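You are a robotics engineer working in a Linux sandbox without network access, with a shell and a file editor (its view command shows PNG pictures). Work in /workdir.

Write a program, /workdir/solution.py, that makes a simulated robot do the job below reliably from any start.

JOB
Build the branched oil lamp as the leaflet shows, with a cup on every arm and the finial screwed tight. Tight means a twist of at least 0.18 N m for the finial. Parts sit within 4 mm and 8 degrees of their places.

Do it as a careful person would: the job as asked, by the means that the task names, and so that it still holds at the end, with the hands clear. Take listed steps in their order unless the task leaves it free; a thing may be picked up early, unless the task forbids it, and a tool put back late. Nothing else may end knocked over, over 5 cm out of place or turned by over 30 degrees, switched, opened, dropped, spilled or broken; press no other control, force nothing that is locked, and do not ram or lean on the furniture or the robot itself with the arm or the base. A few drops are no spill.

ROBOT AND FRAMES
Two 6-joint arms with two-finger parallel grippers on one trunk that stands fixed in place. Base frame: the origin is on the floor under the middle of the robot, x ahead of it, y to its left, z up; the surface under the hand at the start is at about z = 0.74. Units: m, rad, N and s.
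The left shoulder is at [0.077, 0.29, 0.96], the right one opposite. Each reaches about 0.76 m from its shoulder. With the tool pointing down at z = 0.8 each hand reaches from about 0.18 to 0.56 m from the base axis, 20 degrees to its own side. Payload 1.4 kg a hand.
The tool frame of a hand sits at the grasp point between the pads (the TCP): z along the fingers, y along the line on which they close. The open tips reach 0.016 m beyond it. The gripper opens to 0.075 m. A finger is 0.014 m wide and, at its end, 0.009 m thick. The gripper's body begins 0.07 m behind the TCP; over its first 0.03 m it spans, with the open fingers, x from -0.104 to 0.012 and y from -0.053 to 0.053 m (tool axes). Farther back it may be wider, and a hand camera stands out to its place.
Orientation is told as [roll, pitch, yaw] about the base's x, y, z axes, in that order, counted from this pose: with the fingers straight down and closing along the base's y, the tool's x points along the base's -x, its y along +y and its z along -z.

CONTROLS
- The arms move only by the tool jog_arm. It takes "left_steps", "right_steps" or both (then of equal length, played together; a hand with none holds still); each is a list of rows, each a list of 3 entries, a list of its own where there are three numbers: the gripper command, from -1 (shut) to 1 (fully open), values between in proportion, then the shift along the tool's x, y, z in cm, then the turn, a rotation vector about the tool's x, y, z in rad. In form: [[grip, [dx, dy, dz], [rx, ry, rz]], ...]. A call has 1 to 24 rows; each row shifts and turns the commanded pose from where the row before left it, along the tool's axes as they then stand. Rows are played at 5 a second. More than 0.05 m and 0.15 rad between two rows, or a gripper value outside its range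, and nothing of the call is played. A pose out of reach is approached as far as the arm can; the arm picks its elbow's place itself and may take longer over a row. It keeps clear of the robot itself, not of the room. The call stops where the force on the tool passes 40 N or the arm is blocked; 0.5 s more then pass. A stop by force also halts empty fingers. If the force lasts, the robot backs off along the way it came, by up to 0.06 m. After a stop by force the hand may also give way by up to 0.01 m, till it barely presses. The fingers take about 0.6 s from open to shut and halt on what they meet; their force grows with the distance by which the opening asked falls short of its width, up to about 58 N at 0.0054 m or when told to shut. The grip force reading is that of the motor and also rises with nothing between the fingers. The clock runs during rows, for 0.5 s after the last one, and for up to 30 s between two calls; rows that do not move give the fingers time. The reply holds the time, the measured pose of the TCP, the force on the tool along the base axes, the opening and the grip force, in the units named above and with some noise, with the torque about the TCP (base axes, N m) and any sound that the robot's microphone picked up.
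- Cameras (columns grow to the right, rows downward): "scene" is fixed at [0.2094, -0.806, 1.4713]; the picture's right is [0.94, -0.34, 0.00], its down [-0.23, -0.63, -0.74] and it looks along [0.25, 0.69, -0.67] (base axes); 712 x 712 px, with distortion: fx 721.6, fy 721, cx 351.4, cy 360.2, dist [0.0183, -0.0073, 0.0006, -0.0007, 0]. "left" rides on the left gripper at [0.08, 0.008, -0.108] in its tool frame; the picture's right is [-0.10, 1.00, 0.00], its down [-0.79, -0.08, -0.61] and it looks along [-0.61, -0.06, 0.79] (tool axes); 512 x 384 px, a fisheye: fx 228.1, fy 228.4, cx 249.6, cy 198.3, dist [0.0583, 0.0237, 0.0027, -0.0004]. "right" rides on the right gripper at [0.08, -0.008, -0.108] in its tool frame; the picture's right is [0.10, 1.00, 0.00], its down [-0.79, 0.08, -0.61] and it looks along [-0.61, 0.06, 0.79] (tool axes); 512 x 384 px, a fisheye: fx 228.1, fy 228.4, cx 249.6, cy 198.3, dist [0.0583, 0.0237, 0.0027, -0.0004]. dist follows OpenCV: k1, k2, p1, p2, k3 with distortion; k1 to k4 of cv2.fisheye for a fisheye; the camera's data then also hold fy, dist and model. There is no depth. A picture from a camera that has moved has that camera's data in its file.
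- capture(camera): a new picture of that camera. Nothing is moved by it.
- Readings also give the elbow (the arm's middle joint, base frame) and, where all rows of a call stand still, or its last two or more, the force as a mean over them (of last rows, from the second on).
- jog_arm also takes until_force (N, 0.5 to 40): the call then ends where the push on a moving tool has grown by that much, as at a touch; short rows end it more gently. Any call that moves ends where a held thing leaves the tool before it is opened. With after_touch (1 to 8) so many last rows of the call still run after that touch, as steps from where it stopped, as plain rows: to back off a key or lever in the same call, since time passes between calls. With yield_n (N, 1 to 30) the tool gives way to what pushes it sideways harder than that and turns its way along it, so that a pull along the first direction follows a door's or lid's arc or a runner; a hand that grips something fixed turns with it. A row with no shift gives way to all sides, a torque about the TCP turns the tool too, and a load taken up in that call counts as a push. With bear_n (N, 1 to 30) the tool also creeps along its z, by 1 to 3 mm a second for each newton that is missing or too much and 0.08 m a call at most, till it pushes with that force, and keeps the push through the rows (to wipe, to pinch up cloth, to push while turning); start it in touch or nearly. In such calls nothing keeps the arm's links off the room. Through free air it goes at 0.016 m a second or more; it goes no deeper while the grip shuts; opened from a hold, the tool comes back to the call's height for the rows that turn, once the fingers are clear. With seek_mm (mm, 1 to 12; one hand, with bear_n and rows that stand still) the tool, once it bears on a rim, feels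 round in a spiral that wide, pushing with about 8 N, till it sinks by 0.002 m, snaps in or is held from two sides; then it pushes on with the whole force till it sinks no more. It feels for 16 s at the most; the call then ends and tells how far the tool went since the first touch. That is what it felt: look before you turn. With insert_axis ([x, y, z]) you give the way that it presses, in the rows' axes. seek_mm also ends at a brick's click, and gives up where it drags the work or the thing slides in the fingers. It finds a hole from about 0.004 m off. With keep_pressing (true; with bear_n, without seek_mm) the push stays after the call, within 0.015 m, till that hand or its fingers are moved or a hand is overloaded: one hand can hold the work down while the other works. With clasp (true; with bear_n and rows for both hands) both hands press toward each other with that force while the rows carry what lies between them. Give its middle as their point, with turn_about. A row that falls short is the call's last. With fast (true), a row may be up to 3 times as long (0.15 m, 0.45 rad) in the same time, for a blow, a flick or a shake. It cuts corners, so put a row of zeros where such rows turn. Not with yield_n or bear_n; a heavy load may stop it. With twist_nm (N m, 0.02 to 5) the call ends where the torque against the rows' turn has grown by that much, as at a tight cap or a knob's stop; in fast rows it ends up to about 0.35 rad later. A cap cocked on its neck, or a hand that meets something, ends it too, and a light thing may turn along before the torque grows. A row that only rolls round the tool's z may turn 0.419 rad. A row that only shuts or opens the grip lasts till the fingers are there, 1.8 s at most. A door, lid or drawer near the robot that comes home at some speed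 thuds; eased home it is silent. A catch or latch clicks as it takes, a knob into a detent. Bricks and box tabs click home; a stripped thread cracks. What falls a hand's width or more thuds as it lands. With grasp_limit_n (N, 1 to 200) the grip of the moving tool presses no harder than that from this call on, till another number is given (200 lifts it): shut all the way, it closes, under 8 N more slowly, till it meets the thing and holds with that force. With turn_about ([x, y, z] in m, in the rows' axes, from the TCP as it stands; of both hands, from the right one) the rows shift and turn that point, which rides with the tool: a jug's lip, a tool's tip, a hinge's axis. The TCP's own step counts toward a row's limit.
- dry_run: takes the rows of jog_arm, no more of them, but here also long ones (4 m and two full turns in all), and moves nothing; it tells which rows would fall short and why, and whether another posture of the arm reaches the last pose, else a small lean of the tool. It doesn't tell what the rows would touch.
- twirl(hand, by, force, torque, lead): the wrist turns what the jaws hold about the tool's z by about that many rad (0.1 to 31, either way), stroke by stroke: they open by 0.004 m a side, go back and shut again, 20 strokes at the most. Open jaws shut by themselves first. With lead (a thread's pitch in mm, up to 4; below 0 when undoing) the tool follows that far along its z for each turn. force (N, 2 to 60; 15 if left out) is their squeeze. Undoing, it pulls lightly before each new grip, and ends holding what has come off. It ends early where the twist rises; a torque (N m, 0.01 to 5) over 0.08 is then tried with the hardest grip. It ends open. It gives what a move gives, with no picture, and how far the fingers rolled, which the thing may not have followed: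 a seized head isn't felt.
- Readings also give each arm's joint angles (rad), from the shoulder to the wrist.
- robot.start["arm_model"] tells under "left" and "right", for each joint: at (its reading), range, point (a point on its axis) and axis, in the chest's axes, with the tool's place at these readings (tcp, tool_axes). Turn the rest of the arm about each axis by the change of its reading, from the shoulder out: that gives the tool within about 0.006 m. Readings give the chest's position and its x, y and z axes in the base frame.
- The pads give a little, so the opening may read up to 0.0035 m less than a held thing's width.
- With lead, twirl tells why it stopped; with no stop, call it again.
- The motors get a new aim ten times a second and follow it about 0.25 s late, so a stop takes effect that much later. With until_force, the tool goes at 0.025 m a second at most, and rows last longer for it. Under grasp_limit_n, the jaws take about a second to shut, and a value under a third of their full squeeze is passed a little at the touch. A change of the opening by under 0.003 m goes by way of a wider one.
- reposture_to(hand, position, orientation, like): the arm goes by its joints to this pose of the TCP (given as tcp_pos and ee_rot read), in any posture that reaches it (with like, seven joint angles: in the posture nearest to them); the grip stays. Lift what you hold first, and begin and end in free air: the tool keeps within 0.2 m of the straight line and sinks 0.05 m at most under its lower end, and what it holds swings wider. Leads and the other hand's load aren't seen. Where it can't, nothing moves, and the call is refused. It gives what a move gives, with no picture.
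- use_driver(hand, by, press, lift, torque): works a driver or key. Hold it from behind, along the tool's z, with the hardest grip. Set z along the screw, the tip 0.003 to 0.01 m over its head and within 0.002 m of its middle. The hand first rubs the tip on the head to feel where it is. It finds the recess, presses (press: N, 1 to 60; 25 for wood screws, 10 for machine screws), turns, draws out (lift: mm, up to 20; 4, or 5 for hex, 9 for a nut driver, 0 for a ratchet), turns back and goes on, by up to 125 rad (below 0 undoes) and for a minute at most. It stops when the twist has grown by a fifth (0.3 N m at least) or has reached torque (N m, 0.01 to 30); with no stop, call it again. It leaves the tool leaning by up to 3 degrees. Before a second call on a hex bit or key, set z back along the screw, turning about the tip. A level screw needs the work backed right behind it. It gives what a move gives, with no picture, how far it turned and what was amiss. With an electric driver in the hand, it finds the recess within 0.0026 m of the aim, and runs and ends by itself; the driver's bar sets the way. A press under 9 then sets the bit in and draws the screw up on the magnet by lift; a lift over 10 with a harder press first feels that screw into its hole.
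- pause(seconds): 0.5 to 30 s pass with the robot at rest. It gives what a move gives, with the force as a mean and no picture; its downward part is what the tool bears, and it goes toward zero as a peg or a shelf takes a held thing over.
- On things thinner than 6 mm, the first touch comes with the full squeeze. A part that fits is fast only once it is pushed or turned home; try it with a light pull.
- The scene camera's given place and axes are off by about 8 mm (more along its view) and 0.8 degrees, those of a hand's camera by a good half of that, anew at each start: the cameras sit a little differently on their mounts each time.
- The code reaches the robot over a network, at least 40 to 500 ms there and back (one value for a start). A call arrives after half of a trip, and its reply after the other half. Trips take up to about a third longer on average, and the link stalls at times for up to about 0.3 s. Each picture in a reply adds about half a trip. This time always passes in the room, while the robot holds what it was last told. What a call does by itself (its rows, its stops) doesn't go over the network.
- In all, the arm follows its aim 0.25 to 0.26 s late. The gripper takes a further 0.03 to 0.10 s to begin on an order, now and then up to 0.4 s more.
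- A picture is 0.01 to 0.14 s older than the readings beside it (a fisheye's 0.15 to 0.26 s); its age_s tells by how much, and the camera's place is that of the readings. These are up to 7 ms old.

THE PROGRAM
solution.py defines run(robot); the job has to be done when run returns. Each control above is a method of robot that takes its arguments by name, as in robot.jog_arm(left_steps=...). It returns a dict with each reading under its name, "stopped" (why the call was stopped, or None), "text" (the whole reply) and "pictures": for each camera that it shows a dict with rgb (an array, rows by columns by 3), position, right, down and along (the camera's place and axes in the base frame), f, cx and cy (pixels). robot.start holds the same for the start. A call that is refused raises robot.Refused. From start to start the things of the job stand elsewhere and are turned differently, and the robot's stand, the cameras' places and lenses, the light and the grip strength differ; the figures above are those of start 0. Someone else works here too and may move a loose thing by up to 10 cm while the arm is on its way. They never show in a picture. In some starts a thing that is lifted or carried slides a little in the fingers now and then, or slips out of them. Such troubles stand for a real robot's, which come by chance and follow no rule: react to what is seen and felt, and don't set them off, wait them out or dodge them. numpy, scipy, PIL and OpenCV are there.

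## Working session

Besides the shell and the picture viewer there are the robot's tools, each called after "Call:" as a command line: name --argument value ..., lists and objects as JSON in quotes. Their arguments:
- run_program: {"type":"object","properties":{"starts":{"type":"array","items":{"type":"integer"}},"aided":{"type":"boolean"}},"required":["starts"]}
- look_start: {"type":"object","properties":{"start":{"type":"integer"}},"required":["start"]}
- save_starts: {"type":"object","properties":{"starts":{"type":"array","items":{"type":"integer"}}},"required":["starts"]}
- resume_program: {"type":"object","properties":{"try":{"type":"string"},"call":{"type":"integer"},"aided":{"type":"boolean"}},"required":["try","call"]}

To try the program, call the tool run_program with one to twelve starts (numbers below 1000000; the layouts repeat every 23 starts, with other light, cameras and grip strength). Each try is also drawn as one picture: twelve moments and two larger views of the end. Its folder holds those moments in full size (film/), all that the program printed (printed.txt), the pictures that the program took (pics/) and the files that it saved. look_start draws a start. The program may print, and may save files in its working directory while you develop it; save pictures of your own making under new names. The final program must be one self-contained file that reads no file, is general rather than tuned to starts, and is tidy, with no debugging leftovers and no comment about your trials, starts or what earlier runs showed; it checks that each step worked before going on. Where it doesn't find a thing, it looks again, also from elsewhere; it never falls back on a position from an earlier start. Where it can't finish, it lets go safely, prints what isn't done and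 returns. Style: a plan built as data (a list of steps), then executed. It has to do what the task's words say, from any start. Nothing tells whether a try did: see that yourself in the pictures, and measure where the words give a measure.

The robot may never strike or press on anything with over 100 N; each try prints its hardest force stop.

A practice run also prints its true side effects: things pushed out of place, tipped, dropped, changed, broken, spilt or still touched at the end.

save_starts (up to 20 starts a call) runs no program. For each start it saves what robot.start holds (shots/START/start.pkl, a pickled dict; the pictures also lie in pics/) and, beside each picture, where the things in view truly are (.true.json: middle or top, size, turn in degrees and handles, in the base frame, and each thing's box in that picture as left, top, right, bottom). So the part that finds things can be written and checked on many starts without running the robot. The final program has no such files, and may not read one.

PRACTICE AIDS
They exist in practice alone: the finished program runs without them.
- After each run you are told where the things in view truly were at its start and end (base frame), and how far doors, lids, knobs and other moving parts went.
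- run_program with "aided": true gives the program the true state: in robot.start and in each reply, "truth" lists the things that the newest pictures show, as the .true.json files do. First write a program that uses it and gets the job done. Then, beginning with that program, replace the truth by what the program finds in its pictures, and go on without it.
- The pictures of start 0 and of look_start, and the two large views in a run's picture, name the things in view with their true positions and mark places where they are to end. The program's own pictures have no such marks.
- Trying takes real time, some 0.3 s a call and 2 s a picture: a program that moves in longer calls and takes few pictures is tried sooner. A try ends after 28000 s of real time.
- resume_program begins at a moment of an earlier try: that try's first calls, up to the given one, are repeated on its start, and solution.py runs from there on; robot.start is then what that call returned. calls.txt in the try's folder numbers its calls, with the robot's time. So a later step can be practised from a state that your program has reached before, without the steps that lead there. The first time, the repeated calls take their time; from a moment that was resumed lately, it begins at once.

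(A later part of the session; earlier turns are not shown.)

```bash
cd /workdir; cp -r src src_ctx12; cat src/skills.py
```

```text
# ---------------------------------------------------------------- taking and putting

LIGHT, FIRM, HARDEST = 12, 30, 200  # grip forces
LIFT = 13                           # how much of the lamp's weight a hand takes, within its payload
SEATED = spread((0.6, 0.6, 1.5), (2, 2, 4))


@contextmanager
def retreating(retreat):
    """Gets a hand out of a tight place before a trouble is passed on."""
    try:
        yield
    except Trouble:
        retreat()
        raise


def in_hand(hand, thing, place):
    """Makes a thing the hand's own. Between the pads it may slide and swing; it rolls only in a loose hold."""
    degrees = (1, 4, 1) if hand.hold.firm else (8, 6, 8) if thing.kind in HUBS else (2, 5, 2)
    thing.put(hand, place, spread((2, 0.7, 2), degrees, inv(hand.tool) @ place))


def still_there(bench, thing, views):
    """Fits a thing that is about to be taken to new pictures; tells whether they show it. Of the lamp, the rod will do."""
    there = bench.confirm(thing, views) or bench.brass_at(thing, views)[0] > 0.45
    return thing is bench.lamp and borne_out(bench.refit(thing.family[:2], views, True)[thing.guests[0]]) > 0.45 or there


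def reach_for(bench, hand, thing, grasp):
    """Brings the open fingers round a thing, by what the hand's camera shows."""
    passed = thing.host is hand.other
    hand.grip(grasp.opening)
    bench.go(hand, drawn_back(thing.place @ grasp.start, STANDOFF))
    with retreating(lambda: hand.glide(drawn_back(thing.place @ grasp.start, STANDOFF))):
        for back in (0.02, 0.0):
            views = [bench.eyes.look(hand)] + [hand.other.view] * passed
            gone = [] if passed else bench.gone(views[0])
            if thing not in gone and not still_there(bench, thing, views):
                gone.append(thing)
            for lost in gone * (not passed):
                bench.lose(lost)
            if gone:
                raise Trouble(f'the {gone[0].kind} is not where it was')
            hand.settle(drawn_back(thing.place @ grasp.start, back), 0.002 if back else 0.0012)


def take_hold(hand, thing, grasp, force=FIRM):
    place = thing.place @ grasp.start @ inv(grasp.tools)
    place = moved(place, -apply(inv(hand.tool) @ place, grasp.pinch)[1] * hand.tool[:3, 1])
    hand.grip(0.0, grasp_limit_n=force)
    log('  width %.1f of %.1f' % (hand.width * 1e3, grasp.width * 1e3))
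    if not -0.005 < hand.width - grasp.width < 0.003:
        hand.grip(grasp.opening)
        hand.glide(drawn_back(hand.tool, STANDOFF))
        raise Trouble(f'the fingers did not close on the {thing.kind} as they should')
    hand.hold = grasp
    in_hand(hand, thing, place)


def see_hold(bench, hand, others=()):
    """Finds how a part sits in the fingers; tells whether the pictures show it there."""
    thing = hand.load
    if hand.width < 0.003:
        raise Slip(thing)
    hand.sure = bench.confirm(thing, [bench.eyes.look(hand), *others])
    return hand.sure


def check_hold(bench, hand, others=()):
    if not see_hold(bench, hand, others):
        raise Trouble(f'the {hand.load.kind} does not sit in the fingers as it should')


def pick(bench, hand, thing, grasp):
    reach_for(bench, hand, thing, grasp)
    take_hold(hand, thing, grasp)
    hand.glide(moved(hand.tool, 0.04 * EZ))
    check_hold(bench, hand)


def let_go(hand, place, host=None):
    """Eases a part's weight on to the table or its host, opens the fingers and draws them back."""
    hand.contact = hand.weight * EZ
    with suppress(Slip):
        hand.glide(hand.tool)
        hand.grip(hand.hold.width + SLACK)
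    hand.contact, hand.bias, hand.opening = np.zeros(3), np.zeros(6), hand.hold.width + SLACK
    if host:
        hand.load.put(host, place, SEATED)
    else:
        hand.load.lay(place)
    hand.glide(drawn_back(hand.tool, 0.045))


def put_down(bench, hand, place, lean):
    """Sets a part down on the table, and finds where it has come to rest."""
    thing = hand.load
    bench.go(hand, moved(place, 0.03 * EZ) @ hand.grasp)
    if see_hold(bench, hand):
        hand.settle(moved(place, 0.006 * EZ) @ hand.grasp, 0.002)
    hand.glide(moved(place, -0.002 * EZ) @ hand.grasp, 0.004)
    if lean:
        touch = thing.shape.skin[(thing.shape.skin @ place[2, :3]).argmin()]
        place = place @ shift(*touch) @ pose(spin(0, np.sign(place[2, 1]) * lean)) @ shift(*-touch)
        place[2, 3] = TABLE - (thing.shape.skin @ place[2, :3]).min()
    let_go(hand, place)
    if not hand.sure or not bench.confirm(thing, [bench.eyes.look(hand)]):
        bench.lose(thing)
        bench.find_missing()


def drag(hand, start, end):
    """Slides the held lamp from one place on the table to another, with most of its weight in the hand."""
    way = (end - start)[:3, 3]
    hand.contact = (hand.weight - LIFT) * (EZ - 0.5 * way / max(np.linalg.norm(way), 0.01))
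    hand.follow([between(start, end, s) @ hand.grasp for s in np.linspace(0, 1, 3 + pieces(np.linalg.norm(way), 0.01))])
    log('  slid', untwist(inv(end @ hand.grasp) @ hand.tool) * U, hand.force, hand.width)


def feel_yaw(hand, place, grasp):
    """Turns the place of the lamp as its square rod is turned, by the rod's widths from three bearings."""
    bearings, widths, yaws = [], [], np.radians(np.arange(-45, 45, 0.5))
    for turn in (-0.25, 0.25, 0.0):
        hand.grip(0.02)
        hand.glide(place @ pose(spin(2, turn)) @ grasp, shake=True)
        hand.grip(0.0, grasp_limit_n=LIGHT)
        x, y = (inv(place) @ hand.tool)[:2, 1]
        bearings, widths = bearings + [np.arctan2(y, x)], widths + [hand.width]
    off = yaws[:, None] - bearings
    misses = widths - 0.008 * (np.abs(np.cos(off)) + np.abs(np.sin(off)))
    best = (misses.var(1) + 0.3 * misses.mean(1) ** 2).argmin()
    log('  felt', np.array(bearings), np.array(widths) * 1e3, np.degrees(yaws[best]), misses[best] * 1e3)
    return place @ pose(spin(2, yaws[best]))


def slide(bench, hand, grasp, goal):
    """Slides the lamp over the table by its rod. It turns only while it slides, so a long turn takes some swaying."""
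    def standing():
        place = foot.place
        return pose(swing(place[:3, 2], EZ) @ place[:3, :3], np.r_[apply(place, grasp.pinch)[:2], TABLE])

    foot = bench.lamp
    reach_for(bench, hand, foot, grasp)
    take_hold(hand, foot, grasp, HARDEST)
    start = standing()
    distance, turn = gap(start, goal)
    sways = [(-1) ** k * SWAY for k in range(int(np.ceil((turn / 5 - distance) / 0.04)))]
    corners = np.array([start[:3, 3]] + [goal[:3, 3] + sway for sway in sways + [0]])
    along = np.r_[0, np.cumsum(np.linalg.norm(np.diff(corners, axis=0), axis=1) + 0.001)]
    for corner, share in zip(corners[1:], along[1:] / along[-1]):
        drag(hand, standing(), pose(between(start, goal, share)[:3, :3], corner))
    for _ in range(2):
        if gap(standing(), goal)[0] > 0.01:
            drag(hand, standing(), goal)
    place, hand.contact = standing(), hand.weight * EZ
    hand.glide(hand.tool)
    let_go(hand, feel_yaw(hand, place, inv(place) @ hand.tool) if hand.width > 0.0083 else place)
    bench.yaw_known = True
    bench.align_lamp()


def hand_over(bench, giver, take, place):
    taker, thing = giver.other, giver.load
    bench.go(giver, place @ giver.grasp)
    check_hold(bench, giver)
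    reach_for(bench, taker, thing, take)
    take_hold(taker, thing, take)
    giver.grip(giver.hold.width + SLACK)
    giver.glide(drawn_back(giver.tool, 0.05))
    check_hold(bench, taker, [bench.eyes.look(giver)])
    bench.park(giver)


# ---------------------------------------------------------------- mounting

GAP = 0.003                         # how far above its host a part is lined up
TAPS = 0.0007 * np.sqrt(np.arange(18))[:, None] * spin(2, 2.4 * np.arange(18))[:, :, 0]       # where to try, round the aim


def watch_seat(bench, way, view):
    """A low picture of a seat by the free hand, across the line of sight of another picture, and out of the way."""
    other = unit((view.at[:3, 3] - way.mouth) * (1, 1, 0))
    return bench.watch(way.hand.other, way.mouth, lambda toward: -2.5 * (toward @ other) ** 2 - 4 * (toward[:, 2] - 0.3) ** 2,
                       0.12, 0.035, Obstacles((way.path(), 0.004)))


def line_up(bench, way, watchers):
    """Brings a held part just over its seat, by pictures that show both; gives the hands that now watch the seat."""
    hand, thing = way.hand, way.hand.load
    host = bench.mounted('bowl')[0] if way.kind == 'finial' else way.hosts         # the bowl hides most of the rod
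    views = [bench.eyes.glance(each) for each in [hand] + watchers]
    views += watch_seat(bench, way, views[-1])
    things = [thing, host] + [host.host] * (host.kind in (*HUBS, 'bowl'))
    for doubtful in (thing, host, None):
        seen = bench.refit(things, views, True, way.mouth)
        if min(borne_out(seen[thing]), borne_out(seen[host])) > 0.45:
            break
        if doubtful and borne_out(seen[doubtful]) <= 0.45:
            bench.confirm(doubtful, views)
    log('  off', untwist(inv(way.hosts.place @ way.seats) @ thing.place) * U - [0, 0, lead(way.kind) * 1000, 0, 0, 0])
    if borne_out(seen[thing]) < 0.35:
        hand.sure = False
        raise Trouble(f'the {thing.kind} does not sit in the fingers as it should')
    if borne_out(seen[host]) < 0.25:
        bench.lose(bench.lamp)
        raise Trouble(f'the {host.kind} is not where it was')
    hand.settle(way.aim(lead(way.kind) + GAP), 0.001)
    return [hand.other] * (len(views) > 1)


def tap(way, aside, depth=0.006):
    """Sets a part down on its host, a little beside its aim; tells how far it got below the host's top."""
    top = lead(way.kind)
    way.hand.follow([moved(way.aim(top + height), aside) for height in np.r_[GAP, GAP, -np.arange(0, depth + 0.001, 0.003)]])
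    log('  tap', aside[:2] * 1e3, (way.hand.tool - way.aim(top))[:3, 3] * 1e3)
    return top - way.height


def enter(way):
    """Taps a part on its host, here and there about its aim, till it goes in; tells whether it did."""
    return any(tap(way, aside) > 0.003 for aside in TAPS)


def find_thread(way):
    """Taps the finial on the rod till it drops on to the thread. That is only a little way, so the rod's top is felt first."""
    def top_at(side):
        hand.glide(moved(hand.tool, 0.007 * EZ))
        return tap(way, side * hand.tool[:3, 1], 0.009)

    hand = way.hand
    for _ in range(2):
        hand.load.at = hand.load.at @ shift(z=min(top_at(-0.006), top_at(0.006)))
    return any(tap(way, 1.4 * aside, 0.009) > 0.0012 for aside in TAPS)


def sink(way, height):
    """Lowers a part to a height over its seat, stretch by stretch, wiggling it where it sticks; tells whether it got there."""
    for _ in range(12):
        goal = max(height, way.height - 0.02)
        way.hand.glide(way.aim(goal), 0.005, shake=goal == height)
        if way.height > goal + 0.007:
            turns = [pose(spin(2, yaw)) for yaw in (0.1, 0.2, 0.1, 0, -0.1, -0.2, -0.1, 0)]
            way.hand.follow([way.aim(goal + 0.005, turn) for turn in turns], True)
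            log('  wiggled', (way.height - goal) * 1e3)
        if goal == height or way.height > goal + 0.012:
            break
    return way.height < height + 0.007


def lift_off(way, height):
    """Lifts a part off its seat, stretch by stretch; tells whether it came."""
    for _ in range(12):
        way.hand.glide(way.aim(min(way.height + 0.025, height)), 0.006)
        if way.height > height - 0.004:
            return True
    return False


def plug(bench, way, watchers):
    """Pushes an arm's peg down its socket, or a cup down its pin; tells whether the pictures show it there."""
    sink(way, -0.003)
    bench.refit([way.hand.load, way.hosts], [bench.eyes.glance(each) for each in [way.hand] + watchers], True, way.mouth)
    log('  plugged', untwist(inv(way.hosts.place @ way.seats) @ way.hand.load.place) * U)
    return way.height < 0.003


def thread(bench, way, watchers):
    """Lowers a part down the rod; tells whether it went."""
    hand, thing = way.hand, way.hand.load
    if way.pivot:
        if not sink(way, way.turning):
            return False
        place, grasp = thing.place, hand.hold.as_held(hand)
        hand.grip(0.0, grasp_limit_n=LIGHT)
        hand.follow([place @ grasp.pivoted(s * way.pivot).tools for s in np.linspace(0, 1, 12)])
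        hand.grip(0.0, grasp_limit_n=FIRM)
        in_hand(hand, thing, place)
        bench.confirm(thing, [bench.eyes.glance(hand)])
    return sink(way, way.drop - 0.001) or bool(way.pivot)


class Strokes:
    """The strokes by which a hand turns the finial down its thread."""
    PITCH, TRAVEL = 0.00125 / (2 * np.pi), 0.0065       # how far it sinks for each rad, and in all
    SNUG, TIGHT = 0.15, 0.35                            # twists, as they are read: the joints' friction is in them

    def __init__(self, hand):
        self.hand, self.home, self.axis, self.turned = hand, hand.tool, hand.load.place[:3, 3], 0.0

    def aim(self, angle, lift=0.0):
        """The tool's pose at some angle into a stroke."""
        sunk = min(self.PITCH * (self.turned + angle), self.TRAVEL)
        return moved(shift(*self.axis) @ pose(spin(2, -angle)) @ shift(*-self.axis) @ self.home, (lift - sunk) * EZ)

    @property
    def angle(self):
        return -untwist(self.hand.tool @ inv(self.home))[5]

    @property
    def twist(self):
        return min(self.hand.torque[2], -self.hand.torque @ self.hand.reading[:3, 2])

    def turn(self):
        """Makes a stroke; tells whether the finial has come to bear. A free stroke shows where the thread's axis lies."""
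        hand, start = self.hand, self.hand.tool
        with suppress(Slip):
            stop = hand.follow([self.aim(angle) for angle in np.linspace(self.angle, STROKE, 21)[1:]], twist_nm=self.SNUG)
            log('  stroke %.1f %.2f' % (self.turned, self.angle), stop, 'off', (hand.tool - self.aim(self.angle))[:3, 3] * 1e3, 'F', hand.force, 'T', hand.torque, '%.2f w %.1f' % (self.twist, hand.width * 1e3))
            if not stop and self.twist < self.SNUG:
                stroke = (hand.tool @ inv(start))[:2, :2]
                self.axis[:2] = np.linalg.solve(np.eye(2) - stroke, hand.tool[:2, 3] - stroke @ start[:2, 3])
                return False
        return True

    def holds(self):
        """Whether the thread holds the finial against a light pull."""
        tool = self.hand.tool
        self.hand.glide(moved(tool, 0.008 * EZ), 0.003)
        log('  pulled', (self.hand.tool - tool)[:3, 3] * 1e3)
        return (self.hand.tool - tool)[2, 3] < 0.003

    def regrip(self, force):
        """Goes back with open fingers, for the next stroke."""
        hand, angle = self.hand, self.angle
        with suppress(Slip):
            hand.glide(hand.tool, shake=True)
            hand.grip(0.042)
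        hand.opening = 0.042
        hand.follow([self.aim(back, 0.004) for back in np.linspace(angle, 0, 2 + pieces(abs(angle), 0.12))])
        self.turned += angle
        with suppress(Trouble):
            hand.settle(self.aim(0), 0.0015)
        hand.grip(0.0, grasp_limit_n=force)
        log('  regrip', force, 'off', (hand.tool - self.aim(0))[:3, 3] * 1e3, 'w %.1f' % (hand.width * 1e3))
        if hand.width < 0.012:
            raise Slip(hand.load)

    def tighten(self):
        """Makes a stroke by small steps, till the twist has twice been read as tight; tells whether it has."""
        twists = [0.0]
        with suppress(Slip):
            for angle in np.arange(0.05, STROKE, 0.05):
                self.hand.follow([self.aim(angle)])
                twists.append(self.twist)
                log('  tighten %.3f %.3f' % (angle, self.angle), 'off', (self.hand.tool - self.aim(self.angle))[:3, 3] * 1e3, 'F', self.hand.force, 'T', self.hand.torque, '%.2f w %.1f' % (self.twist, self.hand.width * 1e3))
                if min(twists[-2:]) > self.TIGHT:
                    return True
        return False


def screw(bench, way, watchers=()):
    """Starts the finial on its thread and turns it till it is tight; tells whether the thread took it."""
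    hand = way.hand
    hand.contact = (hand.weight + 3) * EZ
    hand.glide(hand.tool, shake=True)
    strokes = Strokes(hand)
    snug, hand.contact = strokes.turn(), hand.weight * EZ
    hand.glide(hand.tool, shake=True)
    if not strokes.holds():
        hand.contact = np.zeros(3)
        return False
    for _ in range(24):
        strokes.regrip(HARDEST if snug else FIRM)
        bench.tight = snug and strokes.tighten()
        if bench.tight:
            break
        snug = strokes.twist > strokes.SNUG if snug else strokes.turn()
    return True


def sits(bench, thing, views):
    """Whether the pictures show a part on its seat. It can't lie deeper than that: there the host's place is at fault."""
    if not views or bench.confirm(thing, views) < 0.6:
        return False
    off = inv(thing.seat) @ thing.at
    log('  sits', untwist(off) * U)
    return np.linalg.norm(off[:2, 3]) < 0.0035 and -0.006 < off[2, 3] < 0.003 and off[2, 2] > np.cos(np.radians(7))


def check_seat(bench, thing, views):
    """Makes sure that a part is on its seat, with a closer look if these pictures leave a doubt."""
    if not sits(bench, thing, views):
        thing.at = thing.seat
        if not sits(bench, thing, bench.look_round(thing.middle, (-0.8, 0.0, 0.8), 0.5, 0.12, 0.04)):
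            host = thing.host
            bench.lose(thing)
            raise Trouble(f'the {thing.kind} does not sit on the {host.kind}')


def insert(bench, way):
    """Gets a held part from over its seat on to it, in several tries; gives the hands that watch."""
    begin, finish = (find_thread, screw) if way.kind == 'finial' else (enter, thread if way.kind in HEIGHTS else plug)
    watchers = line_up(bench, way, [])
    for _ in range(4):
        watchers = line_up(bench, way, watchers)
        if begin(way) and finish(bench, way, watchers):
            return watchers
        if not lift_off(way, lead(way.kind) + GAP):
            return watchers
    raise Trouble(f'the {way.kind} does not go on the {way.hosts.kind}')


def release(bench, way, watchers=()):
    """Lets a mounted part go, and checks that it sits right."""
    thing = way.hand.load
    log('  end', untwist(inv(way.hosts.place @ way.seats) @ thing.place) * U)
    thing.seat = way.seats
    let_go(way.hand, way.hosts.place @ thing.seat, way.hosts)
    check_seat(bench, thing, [bench.eyes.glance(each) for each in (way.hand, *watchers)])


def seat(bench, way):
    """Mounts the part that a hand holds."""
    above, watchers = lead(way.kind) + hover(way.kind), []
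    bench.go(way.hand, way.aim(above))
    check_hold(bench, way.hand)
    with retreating(lambda: lift_off(way, above)), suppress(Slip):
        watchers = insert(bench, way)
    release(bench, way, watchers)
```

```bash
cd /workdir; cat src/bench.py src/job.py
```

```text
# ---------------------------------------------------------------- what is known of the table

UNSEEN = np.vstack([box((250, 650), (-300, 200), (950, 958), 0.02).skin, box((200, 700), 1600, (810, 815), 0.03).skin,
                    box((0, 400), 1600, (0, 5), 0.03).placed(pose(spin(1, -1.08), (0.64, 0, 0.76))).skin])
ASTRAY = turned([(0, 0), (110, 0), (110, 225), (0, 225)], 0.015).skin       # where a lamp that was moved may have its rod
SPOTS = np.array([(x, y, TABLE) for x in (0.36, 0.6) for y in (-0.45, -0.15, 0.15, 0.45)])


class Bench:
    """The hands, the things on the table, and what stands in the way."""
    LOW, HIGH = np.array([0.12, -0.8, TABLE - 0.0325]), np.array([0.8, 0.8, TABLE + 0.07])

    def __init__(self, robot):
        self.hands = [Hand(robot, side) for side in SIDES]
        self.hands[0].other, self.hands[1].other = self.hands[::-1]
        self.eyes, self.things, self.rng = Eyes(robot, self.hands), [], np.random.default_rng(0)
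        self.fixed, self.last_seen = Obstacles((UNSEEN, 0)), []
        self.lamp, self.yaw_known, self.tight = None, False, False

    def loose(self, kind=None):
        """The parts that are not on the lamp."""
        return [thing for thing in self.things if thing not in self.lamp.family and kind in (None, thing.kind)]

    def mounted(self, kind):
        return [thing for thing in self.lamp.family if thing.kind == kind]

    def held(self):
        return [hand.load for hand in self.hands if hand.load]

    def missing(self):
        return {kind: count - sum(thing.kind == kind for thing in self.things) for kind, count in COUNTS.items()}

    def solids(self, without=()):
        return [thing.solid for thing in self.things if thing not in without]

    def obstacles(self, without=()):
        obstacles = self.fixed + Obstacles((skin_of(self.solids(without)), 0), (TRUNK, 0.015))
        if self.lamp and self.lamp not in self.things:
            obstacles += Obstacles((skin_of([thing.solid for thing in self.lamp.family]), 0), (apply(self.lamp.at, ASTRAY), 0))
        return obstacles

    def around(self, hand):
        """All that a hand has to keep clear of."""
        return self.obstacles(hand.guests) + Obstacles((skin_of(hand.other.solids()), 0.015))

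    def go(self, hand, tool):
        """Brings a hand to a pose through free air; the other hand makes way if it has to."""
        q = hand.linkage.joints(tool)[0]
        crowded = Obstacles((skin_of(hand.other.solids()), 0), table=False).room(hand.solids(q[None]))[0] < 0.025
        if crowded and not hand.other.load or not hand.travel(q, self.around(hand), True):
            self.park(hand.other)
            if not hand.travel(q, self.around(hand), True):
                raise Trouble(f'the {hand.side} hand finds no way')

    def park(self, hand):
        if np.abs(hand.q - PARKED).max() > 0.1:
            hand.travel(PARKED, self.around(hand))

    def watch(self, hand, target, liking, distance=0.13, radius=0.03, avoid=Obstacles()):
        """A picture of a point from a direction that is liked; none if the hand finds no place for it."""
        obstacles = self.around(hand) + avoid
        blockers = [(shape, at) for shape, at in self.solids() * (radius < 0.1) + hand.other.solids(seen=True) + self.clutter.rack
                    if shape.depth(apply(inv(at), target)) > 0.012]
        for q, _ in zip(self.eyes.viewpoint(hand, target, obstacles, blockers, distance, liking, radius), range(3)):
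            if hand.travel(q, obstacles):
                return [self.eyes.look(hand)]
        return []

    def look_round(self, target, bearings, rise, distance, radius):
        """Pictures of a point by the nearer hand, from several bearings about its own."""
        hand = min(self.hands, key=lambda hand: np.linalg.norm(shoulder(hand.side) - target))
        toward, views = unit((shoulder(hand.side) - target) * (1, 1, 0)), []
        self.park(hand.other)
        for bearing in bearings:
            liked = unit(spin(2, bearing) @ toward + rise * EZ)
            views += self.watch(hand, target, lambda directions: 6 * directions @ liked, distance, radius)
        return views

    def survey(self):
        """Looks all over the table, and finds the parts."""
        views = []
        for hand in self.hands:
            self.park(hand.other)
            views += [self.eyes.capture(hand) for q in SURVEY if hand.travel(q, self.around(hand))]
        self.park(self.hands[-1])
        views = self.eyes.chart(views)
        self.clutter = Clutter(views)
        self.search(views, self.LOW, self.HIGH)

    def search(self, views, low, high):
        """Finds missing parts in a box of space."""
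        for thing in Search(views, self.solids(), self.clutter).run(low, high, self.missing()):
            self.clutter.erase(*thing.solid)
            thing.lay(thing.at)
            if thing.kind == 'foot':
                if self.lamp is None:
                    self.lamp = thing
                    Thing('rod', thing.at).put(thing, thing.at, spread(0.2, 0.1))
                self.lamp.lay(pose(self.lamp.at[:3, :3], np.r_[thing.at[:2, 3], TABLE]))
                self.things, self.yaw_known = self.things + self.lamp.family, bool(self.mounted('cross hub'))
                self.align_lamp()
            else:
                self.things.append(thing)
                self.adopt(thing)
        self.clutter.update()
        self.fixed = Obstacles((self.clutter.points, 0.001))

    def adopt(self, thing):
        """Counts a part that is found well down the rod as mounted, and so the finial on its top."""
        if self.lamp and thing.kind in HEIGHTS:
            rod = self.lamp.guests[0]
            x, y, z = apply(inv(rod.place), thing.middle)
            if np.hypot(x, y) < 0.008 and (z < ROD_TOP - 0.02 or thing.kind == 'finial'):
                self.tight = False
                thing.seat = min((seat for _, seat in free_seats(self, thing.kind)), key=lambda seat: gap(rod.place @ seat, thing.at)[1])
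                thing.put(rod, rod.place @ thing.seat, SEATED)

    def find_missing(self):
        """Looks for missing parts where they were last seen, and then all over the table."""
        near = self.last_seen or [SPOTS.mean(0)]
        for spot in self.last_seen + sorted(SPOTS, key=lambda spot: np.linalg.norm(spot - near, axis=1).min()):
            if any(self.missing().values()):
                views = self.look_round(spot, (-1.3, -0.5, 0.0, 0.5, 1.3), 1.2, 0.22, 0.1)
                reach = np.array([0.19, 0.19, 1.0])
                self.search(views, np.maximum(spot - reach, self.LOW), np.minimum(spot + reach, self.HIGH))
                if self.lamp in self.things and np.linalg.norm(self.lamp.at[:3, 3] - spot) < 0.15:
                    self.search(views, self.lamp.at[:3, 3] - (0.15, 0.15, 0), self.lamp.at[:3, 3] + (0.15, 0.15, 0.28))
        self.last_seen = []

    def lose(self, thing):
        """Gives up the belief of where a thing is. The lamp keeps its parts, to be found again as a whole."""
        self.last_seen.append(np.r_[thing.middle[:2], TABLE])
        self.things = [other for other in self.things if other not in thing.family]
        thing.put(None, thing.place, thing.doubt)

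    def align_lamp(self):
        """Looks at the lamp from two sides to learn just where it stands, and how its hubs are turned."""
        foot, family, tries = self.lamp, self.lamp.family, []
        views = self.look_round(apply(foot.at, 0.11 * EZ), (-0.7, 0.7), 0.7, 0.19, 0.1)
        start = [thing.at for thing in family]
        for yaw in np.radians(np.arange(0, 360, 10) if self.mounted('cross hub') else [0]):
            foot.at = start[0] @ pose(spin(2, yaw))
            seen = self.refit(family[:2] + [thing for thing in family if 'hub' in thing.kind or thing.kind in HUBS], views, True)
            tries.append((borne_out(sum(seen.values(), [])), [thing.at for thing in family]))
            for thing, at in zip(family, start):
                thing.at = at
        for thing, at in zip(family, max(tries, key=lambda entry: entry[0])[1]):
            thing.at = at

    def refit(self, things, views, sweep=False, focus=None):
        """Fits things to new pictures, most of all about a point of focus; gives each thing's sightings."""
        seen = {}
        for thing in things:
            for link, _ in thing.chain:
                link.information = getattr(link, 'doubt', link.information)
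            others, near = self.solids([thing]) + self.clutter.rack, None if focus is None else apply(inv(thing.place), focus)
            seen[thing] = [Sighting(view, thing.shape, [(view, True)] + thing.chain,
                                    in_the_way(others, view, thing.middle, thing.shape.radius), thing.kind != 'rod', near)
                           for view in views]
        fit(sum(seen.values(), []), SWEPT if sweep else SWEPT[2:], sweep)
        for hand in self.hands:
            if hand.view in views and np.abs(hand.view.q - hand.q).max() < 0.01:
                hand.trust(hand.view)
        return seen

    def confirm(self, thing, views):
        """Fits a thing to new pictures, from more first guesses if it seems to have shifted; tells how surely it is there."""
        start, tries = thing.at, []
        doubt = np.linalg.cholesky(np.linalg.inv(thing.doubt))
        for attempt in range(36):
            thing.at = start @ twist(doubt @ self.rng.normal(0, 1.8 if attempt > 1 else 0, 6))
            sightings = sightings_of(thing, views, self.solids([thing]) + self.clutter.rack, fixed=True)
            thing.information = thing.doubt
            fit(sightings, SWEPT if attempt % 2 else WIDE, attempt % 2)
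            tries.append((borne_out(sightings) + 0.1 * (attempt == 0), thing.at, [s.chain[0][0].at for s in sightings]))
            if max(entry[0] for entry in tries) > (0.75 if attempt < 10 else 0.5):
                break
        share, thing.at, cameras = max(tries, key=lambda entry: entry[0])
        before = [view.at for view in views]
        if share > 0.2:
            for view, at in zip(views, cameras):
                if view is not thing.chain[0][0]:
                    view.at = at
            sightings = self.refit([thing], views)[thing]
            if borne_out(sightings) > 0.4 or likeness(sightings) > 0.35:
                return borne_out(sightings) + likeness(sightings) / 2
        thing.at = start
        for view, at in zip(views, before):
            view.at = at
        return 0.0

    def brass_at(self, thing, views):
        """From one where the pictures show brass all over a thing's place, to minus one; and at how many points."""
        points, seen = apply(thing.place, thing.shape.probes[0]), []
        screens = self.clutter.rack + [self.clutter.top] + [other.solid for other in self.things if other.kind == 'rod']
        for view in views:
            shown = view.sample(view.clear, points) > 0.9
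            for shape, at in screens:
                shown &= ~shape.hides(apply(inv(at), points), apply(inv(at), view.at[:3, 3]))
            seen.extend(view.sample(widened(view.evidence, 2), points[shown]))
        return sum(seen) / (len(seen) + 5), len(seen)

    def gone(self, view):
        """The things on the table that a picture should show, and does not."""
        near = [thing for thing in self.things if thing.host is None and np.linalg.norm(thing.middle - view.at[:3, 3]) < 0.35]
        return [thing for thing in near for brass, count in [self.brass_at(thing, [view])] if count > 40 and brass < -0.3]


# ---------------------------------------------------------------- the steps of the job

def cheapest(plans):
    return min(plans, key=lambda plan: plan[0], default=None)


def stage(bench, thing, zones=(), grace=0.0):
    """Puts a part in a free and handy place, outside the lamp's room and these zones; tells whether there was a way."""
    zones = lamp_zones(bench) + list(zones)
    if thing.host is None:
        best = cheapest((cost, hand, grasp) for hand in bench.hands
                        for cost, grasp, _, _ in plan_stagings(bench, hand, thing, zones, grace))
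        if not best:
            return False
        pick(bench, best[1], thing, best[2])
    best = cheapest(plan_stagings(bench, thing.host, thing, zones))
    if not best:
        raise Trouble(f'there is no room to put the {thing.kind} down')
    put_down(bench, thing.host, *best[2:])
    return True


def clear_one(bench, zones, but=None):
    """Takes one part out of some zones, the deepest that can be taken; tells whether there was one."""
    depths = {thing: leeway(zones, skin_of([thing.solid])).min() for thing in bench.loose() if thing is not but}
    return any(stage(bench, thing, zones) for thing in sorted(depths, key=depths.get) if depths[thing] < 0)


def find_parts(bench):
    """Finds all parts. One that does not sit surely in the fingers is put down, to be found anew."""
    if bench.eyes.map is None:
        bench.survey()
    bench.find_missing()
    if bench.missing()['foot']:
        raise Trouble('the foot is not to be seen')
    for thing in bench.held():
        if not thing.host.sure:
            stage(bench, thing)


def place_foot(bench):
    """Clears the workplace and the way there, and slides the foot to it. Once parts are on it, less will do."""
    for attempt in range(5):
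        distance, turn = (0.05, 0.28) if bench.mounted('dish') or attempt > 2 else (0.02, 0.2)
        if bench.yaw_known and np.linalg.norm(bench.lamp.at[:3, 3] - workplace(bench)) < distance and askew(bench.lamp.at) < turn:
            return
        for thing in bench.held():
            stage(bench, thing)
        for _ in range(16):
            if not clear_one(bench, lamp_zones(bench)):
                break
        best = cheapest((cost, hand, grasp, end) for hand in bench.hands for cost, grasp, end in plan_slides(bench, hand))
        if best:
            slide(bench, *best[1:])
    if not bench.mounted('cross hub'):
        raise Trouble('the foot has not come to its place')


def advance(bench, thing):
    """Takes a part one move further on a way to its seat, by one hand or by both; tells whether there was such a way."""
    hands = [thing.host] if thing.host else sorted(bench.hands, key=lambda hand: np.linalg.norm(shoulder(hand.side) - thing.middle))
    direct = cheapest(plan for hand in hands for plan in plan_direct(bench, hand, thing))
    if direct:
        if thing.host:
            seat(bench, direct[1])
        else:
            pick(bench, direct[1].hand, thing, direct[1].grasps)
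        return True
    for giver in hands * bool(thing.kind in HUBS or thing.place[2, 2] < 0.9 or thing.host):
        passing = plan_pass(bench, giver, thing)
        if passing:
            if thing.host:
                hand_over(bench, giver, *passing[1:])
            else:
                pick(bench, giver, thing, passing[0])
            return True
    return False


def make_way(bench, things):
    """Moves something so that one of these parts may get to its seat; tells whether anything could be moved."""
    if bench.held():
        return stage(bench, bench.held()[0])
    return (clear_one(bench, lamp_zones(bench))
            or any(stage(bench, thing, grace=grace) for grace in (0.0, 0.002, 0.004) for thing in things)
            or any(clear_one(bench, [approach_zone(thing)], thing) for thing in things))


def mount(bench, kind, count):
    """Brings the number of parts of a kind on the lamp up to this count."""
    for _ in range(14):
        if len(bench.mounted(kind)) >= count:
            return
        things = bench.held() or sorted(bench.loose(kind), key=lambda thing: np.linalg.norm(thing.middle - bench.lamp.middle))
        if not any(advance(bench, thing) for thing in things if thing.kind == kind) and not make_way(bench, things):
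            raise Trouble(f'no {kind} can be taken')
    raise Trouble(f'the {kind} does not get to its seat')


def tighten_finial(bench):
    """Takes hold of the finial once more, unless it is known to be tight."""
    finial = bench.mounted('finial')[0]
    if not bench.tight:
        grasps = Grasps.drawn('finial', bench.rng, True)
        best = cheapest(plan for hand in bench.hands for plan in plan_mounts(bench, hand, finial, grasps))
        if best:
            way = best[1]
            finial.at = pose(way.seats[:3, :3], finial.at[:3, 3])
            reach_for(bench, way.hand, finial, way.grasps)
            take_hold(way.hand, finial, way.grasps)
            if screw(bench, way):
                release(bench, way)
    if not bench.tight:
        raise Trouble('the finial is not tight')


def inspect(bench):
    """Makes sure that all cups are still on their arms, and takes the hands away."""
    views = bench.look_round(apply(bench.lamp.at, 0.16 * EZ), (-0.9, 0.0, 0.9), 0.6, 0.22, 0.12)
    for cup in bench.mounted('cup'):
        check_seat(bench, cup, views)
    for hand in bench.hands:
        bench.park(hand)


LEAFLET = [('dish', 1), ('short baluster', 1), ('cross hub', 1), ('long arm', 4), ('cup', 4), ('tall baluster', 1),
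           ('straight hub', 1), ('short arm', 2), ('cup', 2), ('bowl', 1), ('finial', 1)]
ORDER = [kind for kind, count in LEAFLET for _ in range(count)]
PLAN = ([('find the parts', find_parts, ()), ('place the foot', place_foot, ())]
        + [(f'mount {kind} {ORDER[:k + 1].count(kind)} of {COUNTS[kind]}', mount, (kind, ORDER[:k + 1].count(kind)))
           for k, kind in enumerate(ORDER)]
        + [('tighten the finial', tighten_finial, ()), ('inspect the lamp', inspect, ())])
SETBACKS = 6                        # how often one step may go wrong


def leave(bench):
    """Puts down what the hands hold, and takes them away."""
    for hand in bench.hands:
        try:
            if hand.load:
                stage(bench, hand.load)
            bench.park(hand)
        except (Trouble, hand.robot.Refused) as trouble:
            print(f'leaving: {trouble}')


def carry_out(bench, plan):
    """Carries out the steps in order. After a setback it begins again: a step that is already done costs nothing."""
    setbacks, done = [0] * len(plan), 0
    while done < len(plan):
        name, step, arguments = plan[done]
        try:
            step(bench, *arguments)
            done += 1
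        except (Trouble, bench.eyes.robot.Refused) as trouble:
            print(f'{name}: {trouble}')
            if isinstance(trouble, Slip):
                bench.lose(trouble.thing)
            setbacks[done] += 1
            if setbacks[done] == SETBACKS:
                leave(bench)
                return [name for name, _, _ in plan[done:]]
            if setbacks[done] % 2 == 0:
                for hand in bench.hands:
                    hand.sure = False
            done = 0
    return []


def run(robot):
    undone = carry_out(Bench(robot), PLAN)
    print('Not done: ' + ', '.join(undone) if undone else 'The lamp is built.')
```

```bash
cd /workdir; cat src/grasp.py src/parts.py
```

```text
# ---------------------------------------------------------------- ways to hold the parts

def pinch(centre, axis, width, about=None, firm=True):
    """A line (mm) along which the fingers can close on a part, and an axis about which that line may be turned.

    A firm pinch holds the part well enough to mount it."""
    return np.array(centre) / 1000, unit(axis), width / 1000, about, firm


def arm_pinches(reach):
    pinches, bends = [pinch((0, 0, z), EY, 11.2) for z in (9, 10, 11, 12)], np.insert(arm_bends(reach), 1, 0, 1)
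    for a, b in zip(bends[:3], bends[1:]):
        for s in (0.35, 0.5, 0.65):
            pinches.append(pinch(a + s * (b - a), EY, 6.9, unit(b - a), False))
    ends = [((0, 0, -0.3), EZ, 30.8), ((0, 0, -11), EX, 7), ((reach, 0, 25), EX, 18.8, EZ), ((reach / 2 - 1, 0, 12), EX, reach + 9)]
    return pinches + [pinch(*end, firm=False) for end in ends if end[2] < 65] * 2


PINCHES = {
    'foot': [pinch((0, 0, z), axis, 9) for z in (50, 65, 80, 110, 165, 185) for axis in (EX, EY)],
    'dish': [pinch((0, 0, 16), EY, 24, EZ)],
    'short baluster': [pinch((0, 0, 15), EY, 35.8, EZ), pinch((0, 0, 15), EZ, 30, firm=False)],
    'tall baluster': [pinch((0, 0, 30), EY, 26.8, EZ), pinch((0, 0, 58), EY, 24.8, EZ), pinch((0, 0, 30), EZ, 60, firm=False)],
    'cross hub': [pinch((0, 0, 10), axis, 58.2) for axis in (EX, EY)] * 2
    + [pinch(21 * side, EZ, 18, firm=False) for side in (EX, EY, -EX, -EY)],
    'straight hub': [pinch((0, 0, 10), EY, 22.2), pinch((0, 0, 10), EX, 58.2)] * 2
    + [pinch((x, 0, 9), EY, 22.2, firm=False) for x in (-19, 19)],
    'long arm': arm_pinches(85),
    'short arm': arm_pinches(48.6),
    'cup': [pinch((0, 0, 24), EY, 40.6, EZ)] * 3 + [pinch((0, 0, 1), EY, 19, EZ, False)],
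    'bowl': [pinch((0, 0, 33), EY, 53, EZ)] * 3 + [pinch((0, 0, 2), EY, 24.6, EZ, False)],
    'finial': [pinch((0, 0, 7), EY, 26.8, EZ)],
}


class Grasps:
    """A stack of tool poses on a part, in the part's axes.

    Each has the part's width there, how wide the fingers come, how far beyond the TCP they pinch, a cost, whether it is
    firm, and the pose in which the fingers come: a lying arm may be met askew, for they turn it as they close."""

    def __init__(self, tools, width, opening, depth, cost, firm, start=None):
        self.tools, self.width, self.opening, self.depth, self.cost, self.firm = tools, width, opening, depth, cost, firm
        self.start = tools if start is None else start

    def __len__(self):
        return len(self.width)

    def __getitem__(self, index):
        return Grasps(*(np.asarray(column)[index] for column in vars(self).values()))

    def repeated(self, count):
        return self[None][np.zeros(count, int)]

    @property
    def pinch(self):
        """The point of the part between the pads."""
        return self.tools[..., :3, 3] + self.tools[..., :3, 2] * np.asarray(self.depth)[..., None]

    def pivoted(self, angle):
        """The grasps after the tool has turned about the line along which the fingers close."""
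        R = self.tools[..., :3, :3] @ spin(1, angle)
        tools = pose(R, self.pinch - R[..., 2] * np.asarray(self.depth)[..., None])
        return Grasps(tools, self.width, self.opening, self.depth, self.cost, self.firm)

    @classmethod
    def drawn(cls, kind, rng, firm, place=None, count=40000):
        """Grasps at random on the firm pinches of a part, or on all; given its place, such as clear the table."""
        pinches, columns = [p for p in PINCHES[kind] if p[4] or not firm], []
        n, up = count // len(pinches), EZ if place is None else place[2, :3]
        for centre, axis, width, about, _ in pinches:
            y = np.outer(rng.choice((-1, 1), 5 * n), axis)
            if about is not None:
                y = Rotation.from_rotvec(np.outer(rng.uniform(0, 2 * np.pi, 5 * n), about)).apply(y)
            y = y[np.argsort(np.abs(y @ up) + 0.05 * rng.random(5 * n))[:n]]
            z = unit(np.cross(y, rng.normal(size=(n, 3)) + 1.2 * np.cross(y, up)))
            if kind == 'finial' and firm:           # from above, with a lean that keeps the wrist off its stops
                z = unit(np.cross(y, EZ) * rng.uniform(0.15, 0.35, (n, 1)) - EZ)
            depth = rng.uniform(0.011, 0.013, n) if kind == 'finial' and firm else rng.uniform(-0.004, 0.012, n)
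            x, spare = np.cross(y, z), rng.choice((0.006, 0.01, 0.016), n)
            aside = np.clip(rng.normal(0.003 * (x @ up), 0.002), -0.004, 0.004) * (not firm)
            skew = rng.uniform(-0.75, 0.75, n) * rng.integers(0, 2, n) * (width < 0.008 and about is not None)
            opening = np.minimum(width + spare + 0.025 * np.abs(skew), Hand.OPEN)
            if place is not None:
                above = apply(place, centre)[2] - TABLE + aside * (x @ up) - 0.007 * np.abs(x @ up)
                above -= (opening / 2 + 0.009) * np.abs(y @ up) + rng.uniform(0.0007, 0.003, n)
                depth = np.maximum(depth, 0.016 - above / np.maximum(-z @ up, 1e-3))
            cost = 5000 * (depth - 0.002) ** 2 + 20000 * aside ** 2 + 0.003 / spare + 2 * np.abs(skew)
            cost += 0.6 * firm * np.arccos(np.clip(-z[:, 2], -1, 1)) ** 2
            tools = pose(np.stack([x, y, z], -1), aside[:, None] * x - depth[:, None] * z)
            start = pose(Rotation.from_rotvec(np.outer(skew, up)).as_matrix(), centre) @ tools
            columns.append((moved(tools, centre), np.full(n, width), opening, depth, cost, np.full(n, firm), start))
        grasps = cls(*map(np.concatenate, zip(*columns)))
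        return grasps[grasps.depth < 0.0135]

    def as_held(self, hand):
        """This grasp, as it has turned out in the hand."""
        return Grasps(hand.grasp, self.width, self.opening, apply(inv(hand.grasp), self.pinch)[2], 0.0, self.firm)


def drawn_back(tool, distance):
    return tool @ shift(z=-distance)


# ---------------------------------------------------------------- the parts (mm; each stands on its origin)

SOCKET = 21.0


def arm_bends(reach):
    return np.array([(0, 6.7), (0.326 * reach, 17.3), (0.62 * reach, 7), (reach - 5.5, 7), (reach - 1.6, 8.6),
                     (reach, 12.5), (reach, 21.5)])


def lamp_arm(reach):
    """An arm; its origin is where the block sits on the hub, and x points to the cup."""
    bends, shape = arm_bends(reach), box(7, 7, (-15.7, 0)) + box(11.2, 11.2, (0, 15.1))
    for a, b in zip(bends, bends[1:]):
        shape += tube(a, b, 3.45)
    seat = turned([(0, 21), (5, 21), (9.4, 22.7), (9.4, 24.5), (2.8, 24.5), (2.8, 32), (0, 32)])
    return (shape + seat.placed(shift(x=reach / 1000))).tidied()


def hub(lobes):
    turns = [pose(spin(2, 2 * np.pi * k / lobes)) for k in range(lobes)]
    lobe = [(26.2, -11.1), (28.2, -10.3), (29.1, -8.2), (29.1, 8.2), (28.2, 10.3), (26.2, 11.1), (11.1, 11.1)]
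    corners = np.vstack([lobe[:7 if lobes == 4 else 6] @ T[:2, :2].T for T in turns])
    body = sum((box(58, 22, (0, 18)).placed(T) for T in turns[:lobes // 2]), Shape()).tidied()
    holes = sum((square_hole(SOCKET, 7.7, 18).placed(T) for T in turns), square_hole(0, 8.9, 18))
    return Shape(body.solids, body.skin, prism_edges(corners, 0, 17.7)) + holes


def rod(side=8.0, taper=195.6, neck=201.8, top=217.6):
    square = np.array([(-1, -1), (1, -1), (1, 1), (-1, 1)]) / 2
    cone = np.vstack([np.c_[square * side, [taper] * 4], np.c_[square * 5.8, [neck] * 4]]) / 1000
    thread = turned([(0, neck), (3.7, neck), (3.7, top - 1.2), (2.7, top), (0, top)])
    return (box(side, side, (23, taper)) + convex(cone) + thread).tidied()


SHAPES = {
    'foot': turned([(0, 0), (73, 0), (73, 7.5), (45, 15), (14, 24), (0, 24)], 0.006),
    'rod': rod(),
    'dish': turned([(0, 0), (47, 0), (58, 6.5), (61.5, 11), (60, 11), (47, 3), (12, 3), (12, 22), (6, 22), (6, 18)], 0.005),
    'short baluster': turned([(0, 0), (12, 0), (12.4, 3.3), (16.7, 9), (17.9, 15), (17, 20), (11.9, 27), (12.3, 30),
                              (6.1, 30), (6.1, 26)]),
    'tall baluster': turned([(0, 0), (12.4, 0), (12.4, 2.7), (9.4, 9), (9.2, 17.5), (13.2, 26), (13.4, 33.3), (9.4, 41.8),
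                             (9.2, 51.3), (12.2, 56.4), (12.5, 60), (6.1, 60), (6.1, 56)]),
    'cross hub': hub(4),
    'straight hub': hub(2),
    'long arm': lamp_arm(85),
    'short arm': lamp_arm(48.6),
    'cup': turned([(0, 0), (9.5, 0), (9.2, 1.8), (7.2, 4.5), (7.6, 8.9), (15.4, 12.3), (19.4, 18.2), (20.5, 26.5),
                   (19.6, 27.8), (18, 22), (8, 13), (0, 12)]),
    'bowl': turned([(0, 0), (12.3, 0), (12.3, 2.3), (9.3, 8), (9.7, 15.7), (22.1, 23), (25.8, 28.1), (26.6, 36.8),
                    (25.4, 36.8), (20, 26), (9.5, 24), (9.5, 36.6), (6.2, 36.6), (6.2, 33)]),
    'finial': turned([(0, 0), (10.5, 0), (12.9, 2.4), (13.2, 11.8), (7.8, 16.3), (7.7, 18), (10.5, 23.5), (6.9, 32.9),
                      (1.5, 43), (0, 43)]),
}
WEIGHTS = {'foot': 18, 'rod': 1, 'dish': 3, 'short baluster': 1.6, 'tall baluster': 1.4, 'cross hub': 2.6, 'straight hub': 1.6,
           'long arm': 0.65, 'short arm': 0.5, 'cup': 0.65, 'bowl': 1.3, 'finial': 1.2}                      # N
COUNTS = {kind: {'long arm': 4, 'short arm': 2, 'cup': 6}.get(kind, 1) for kind in SHAPES if kind != 'rod'}
```

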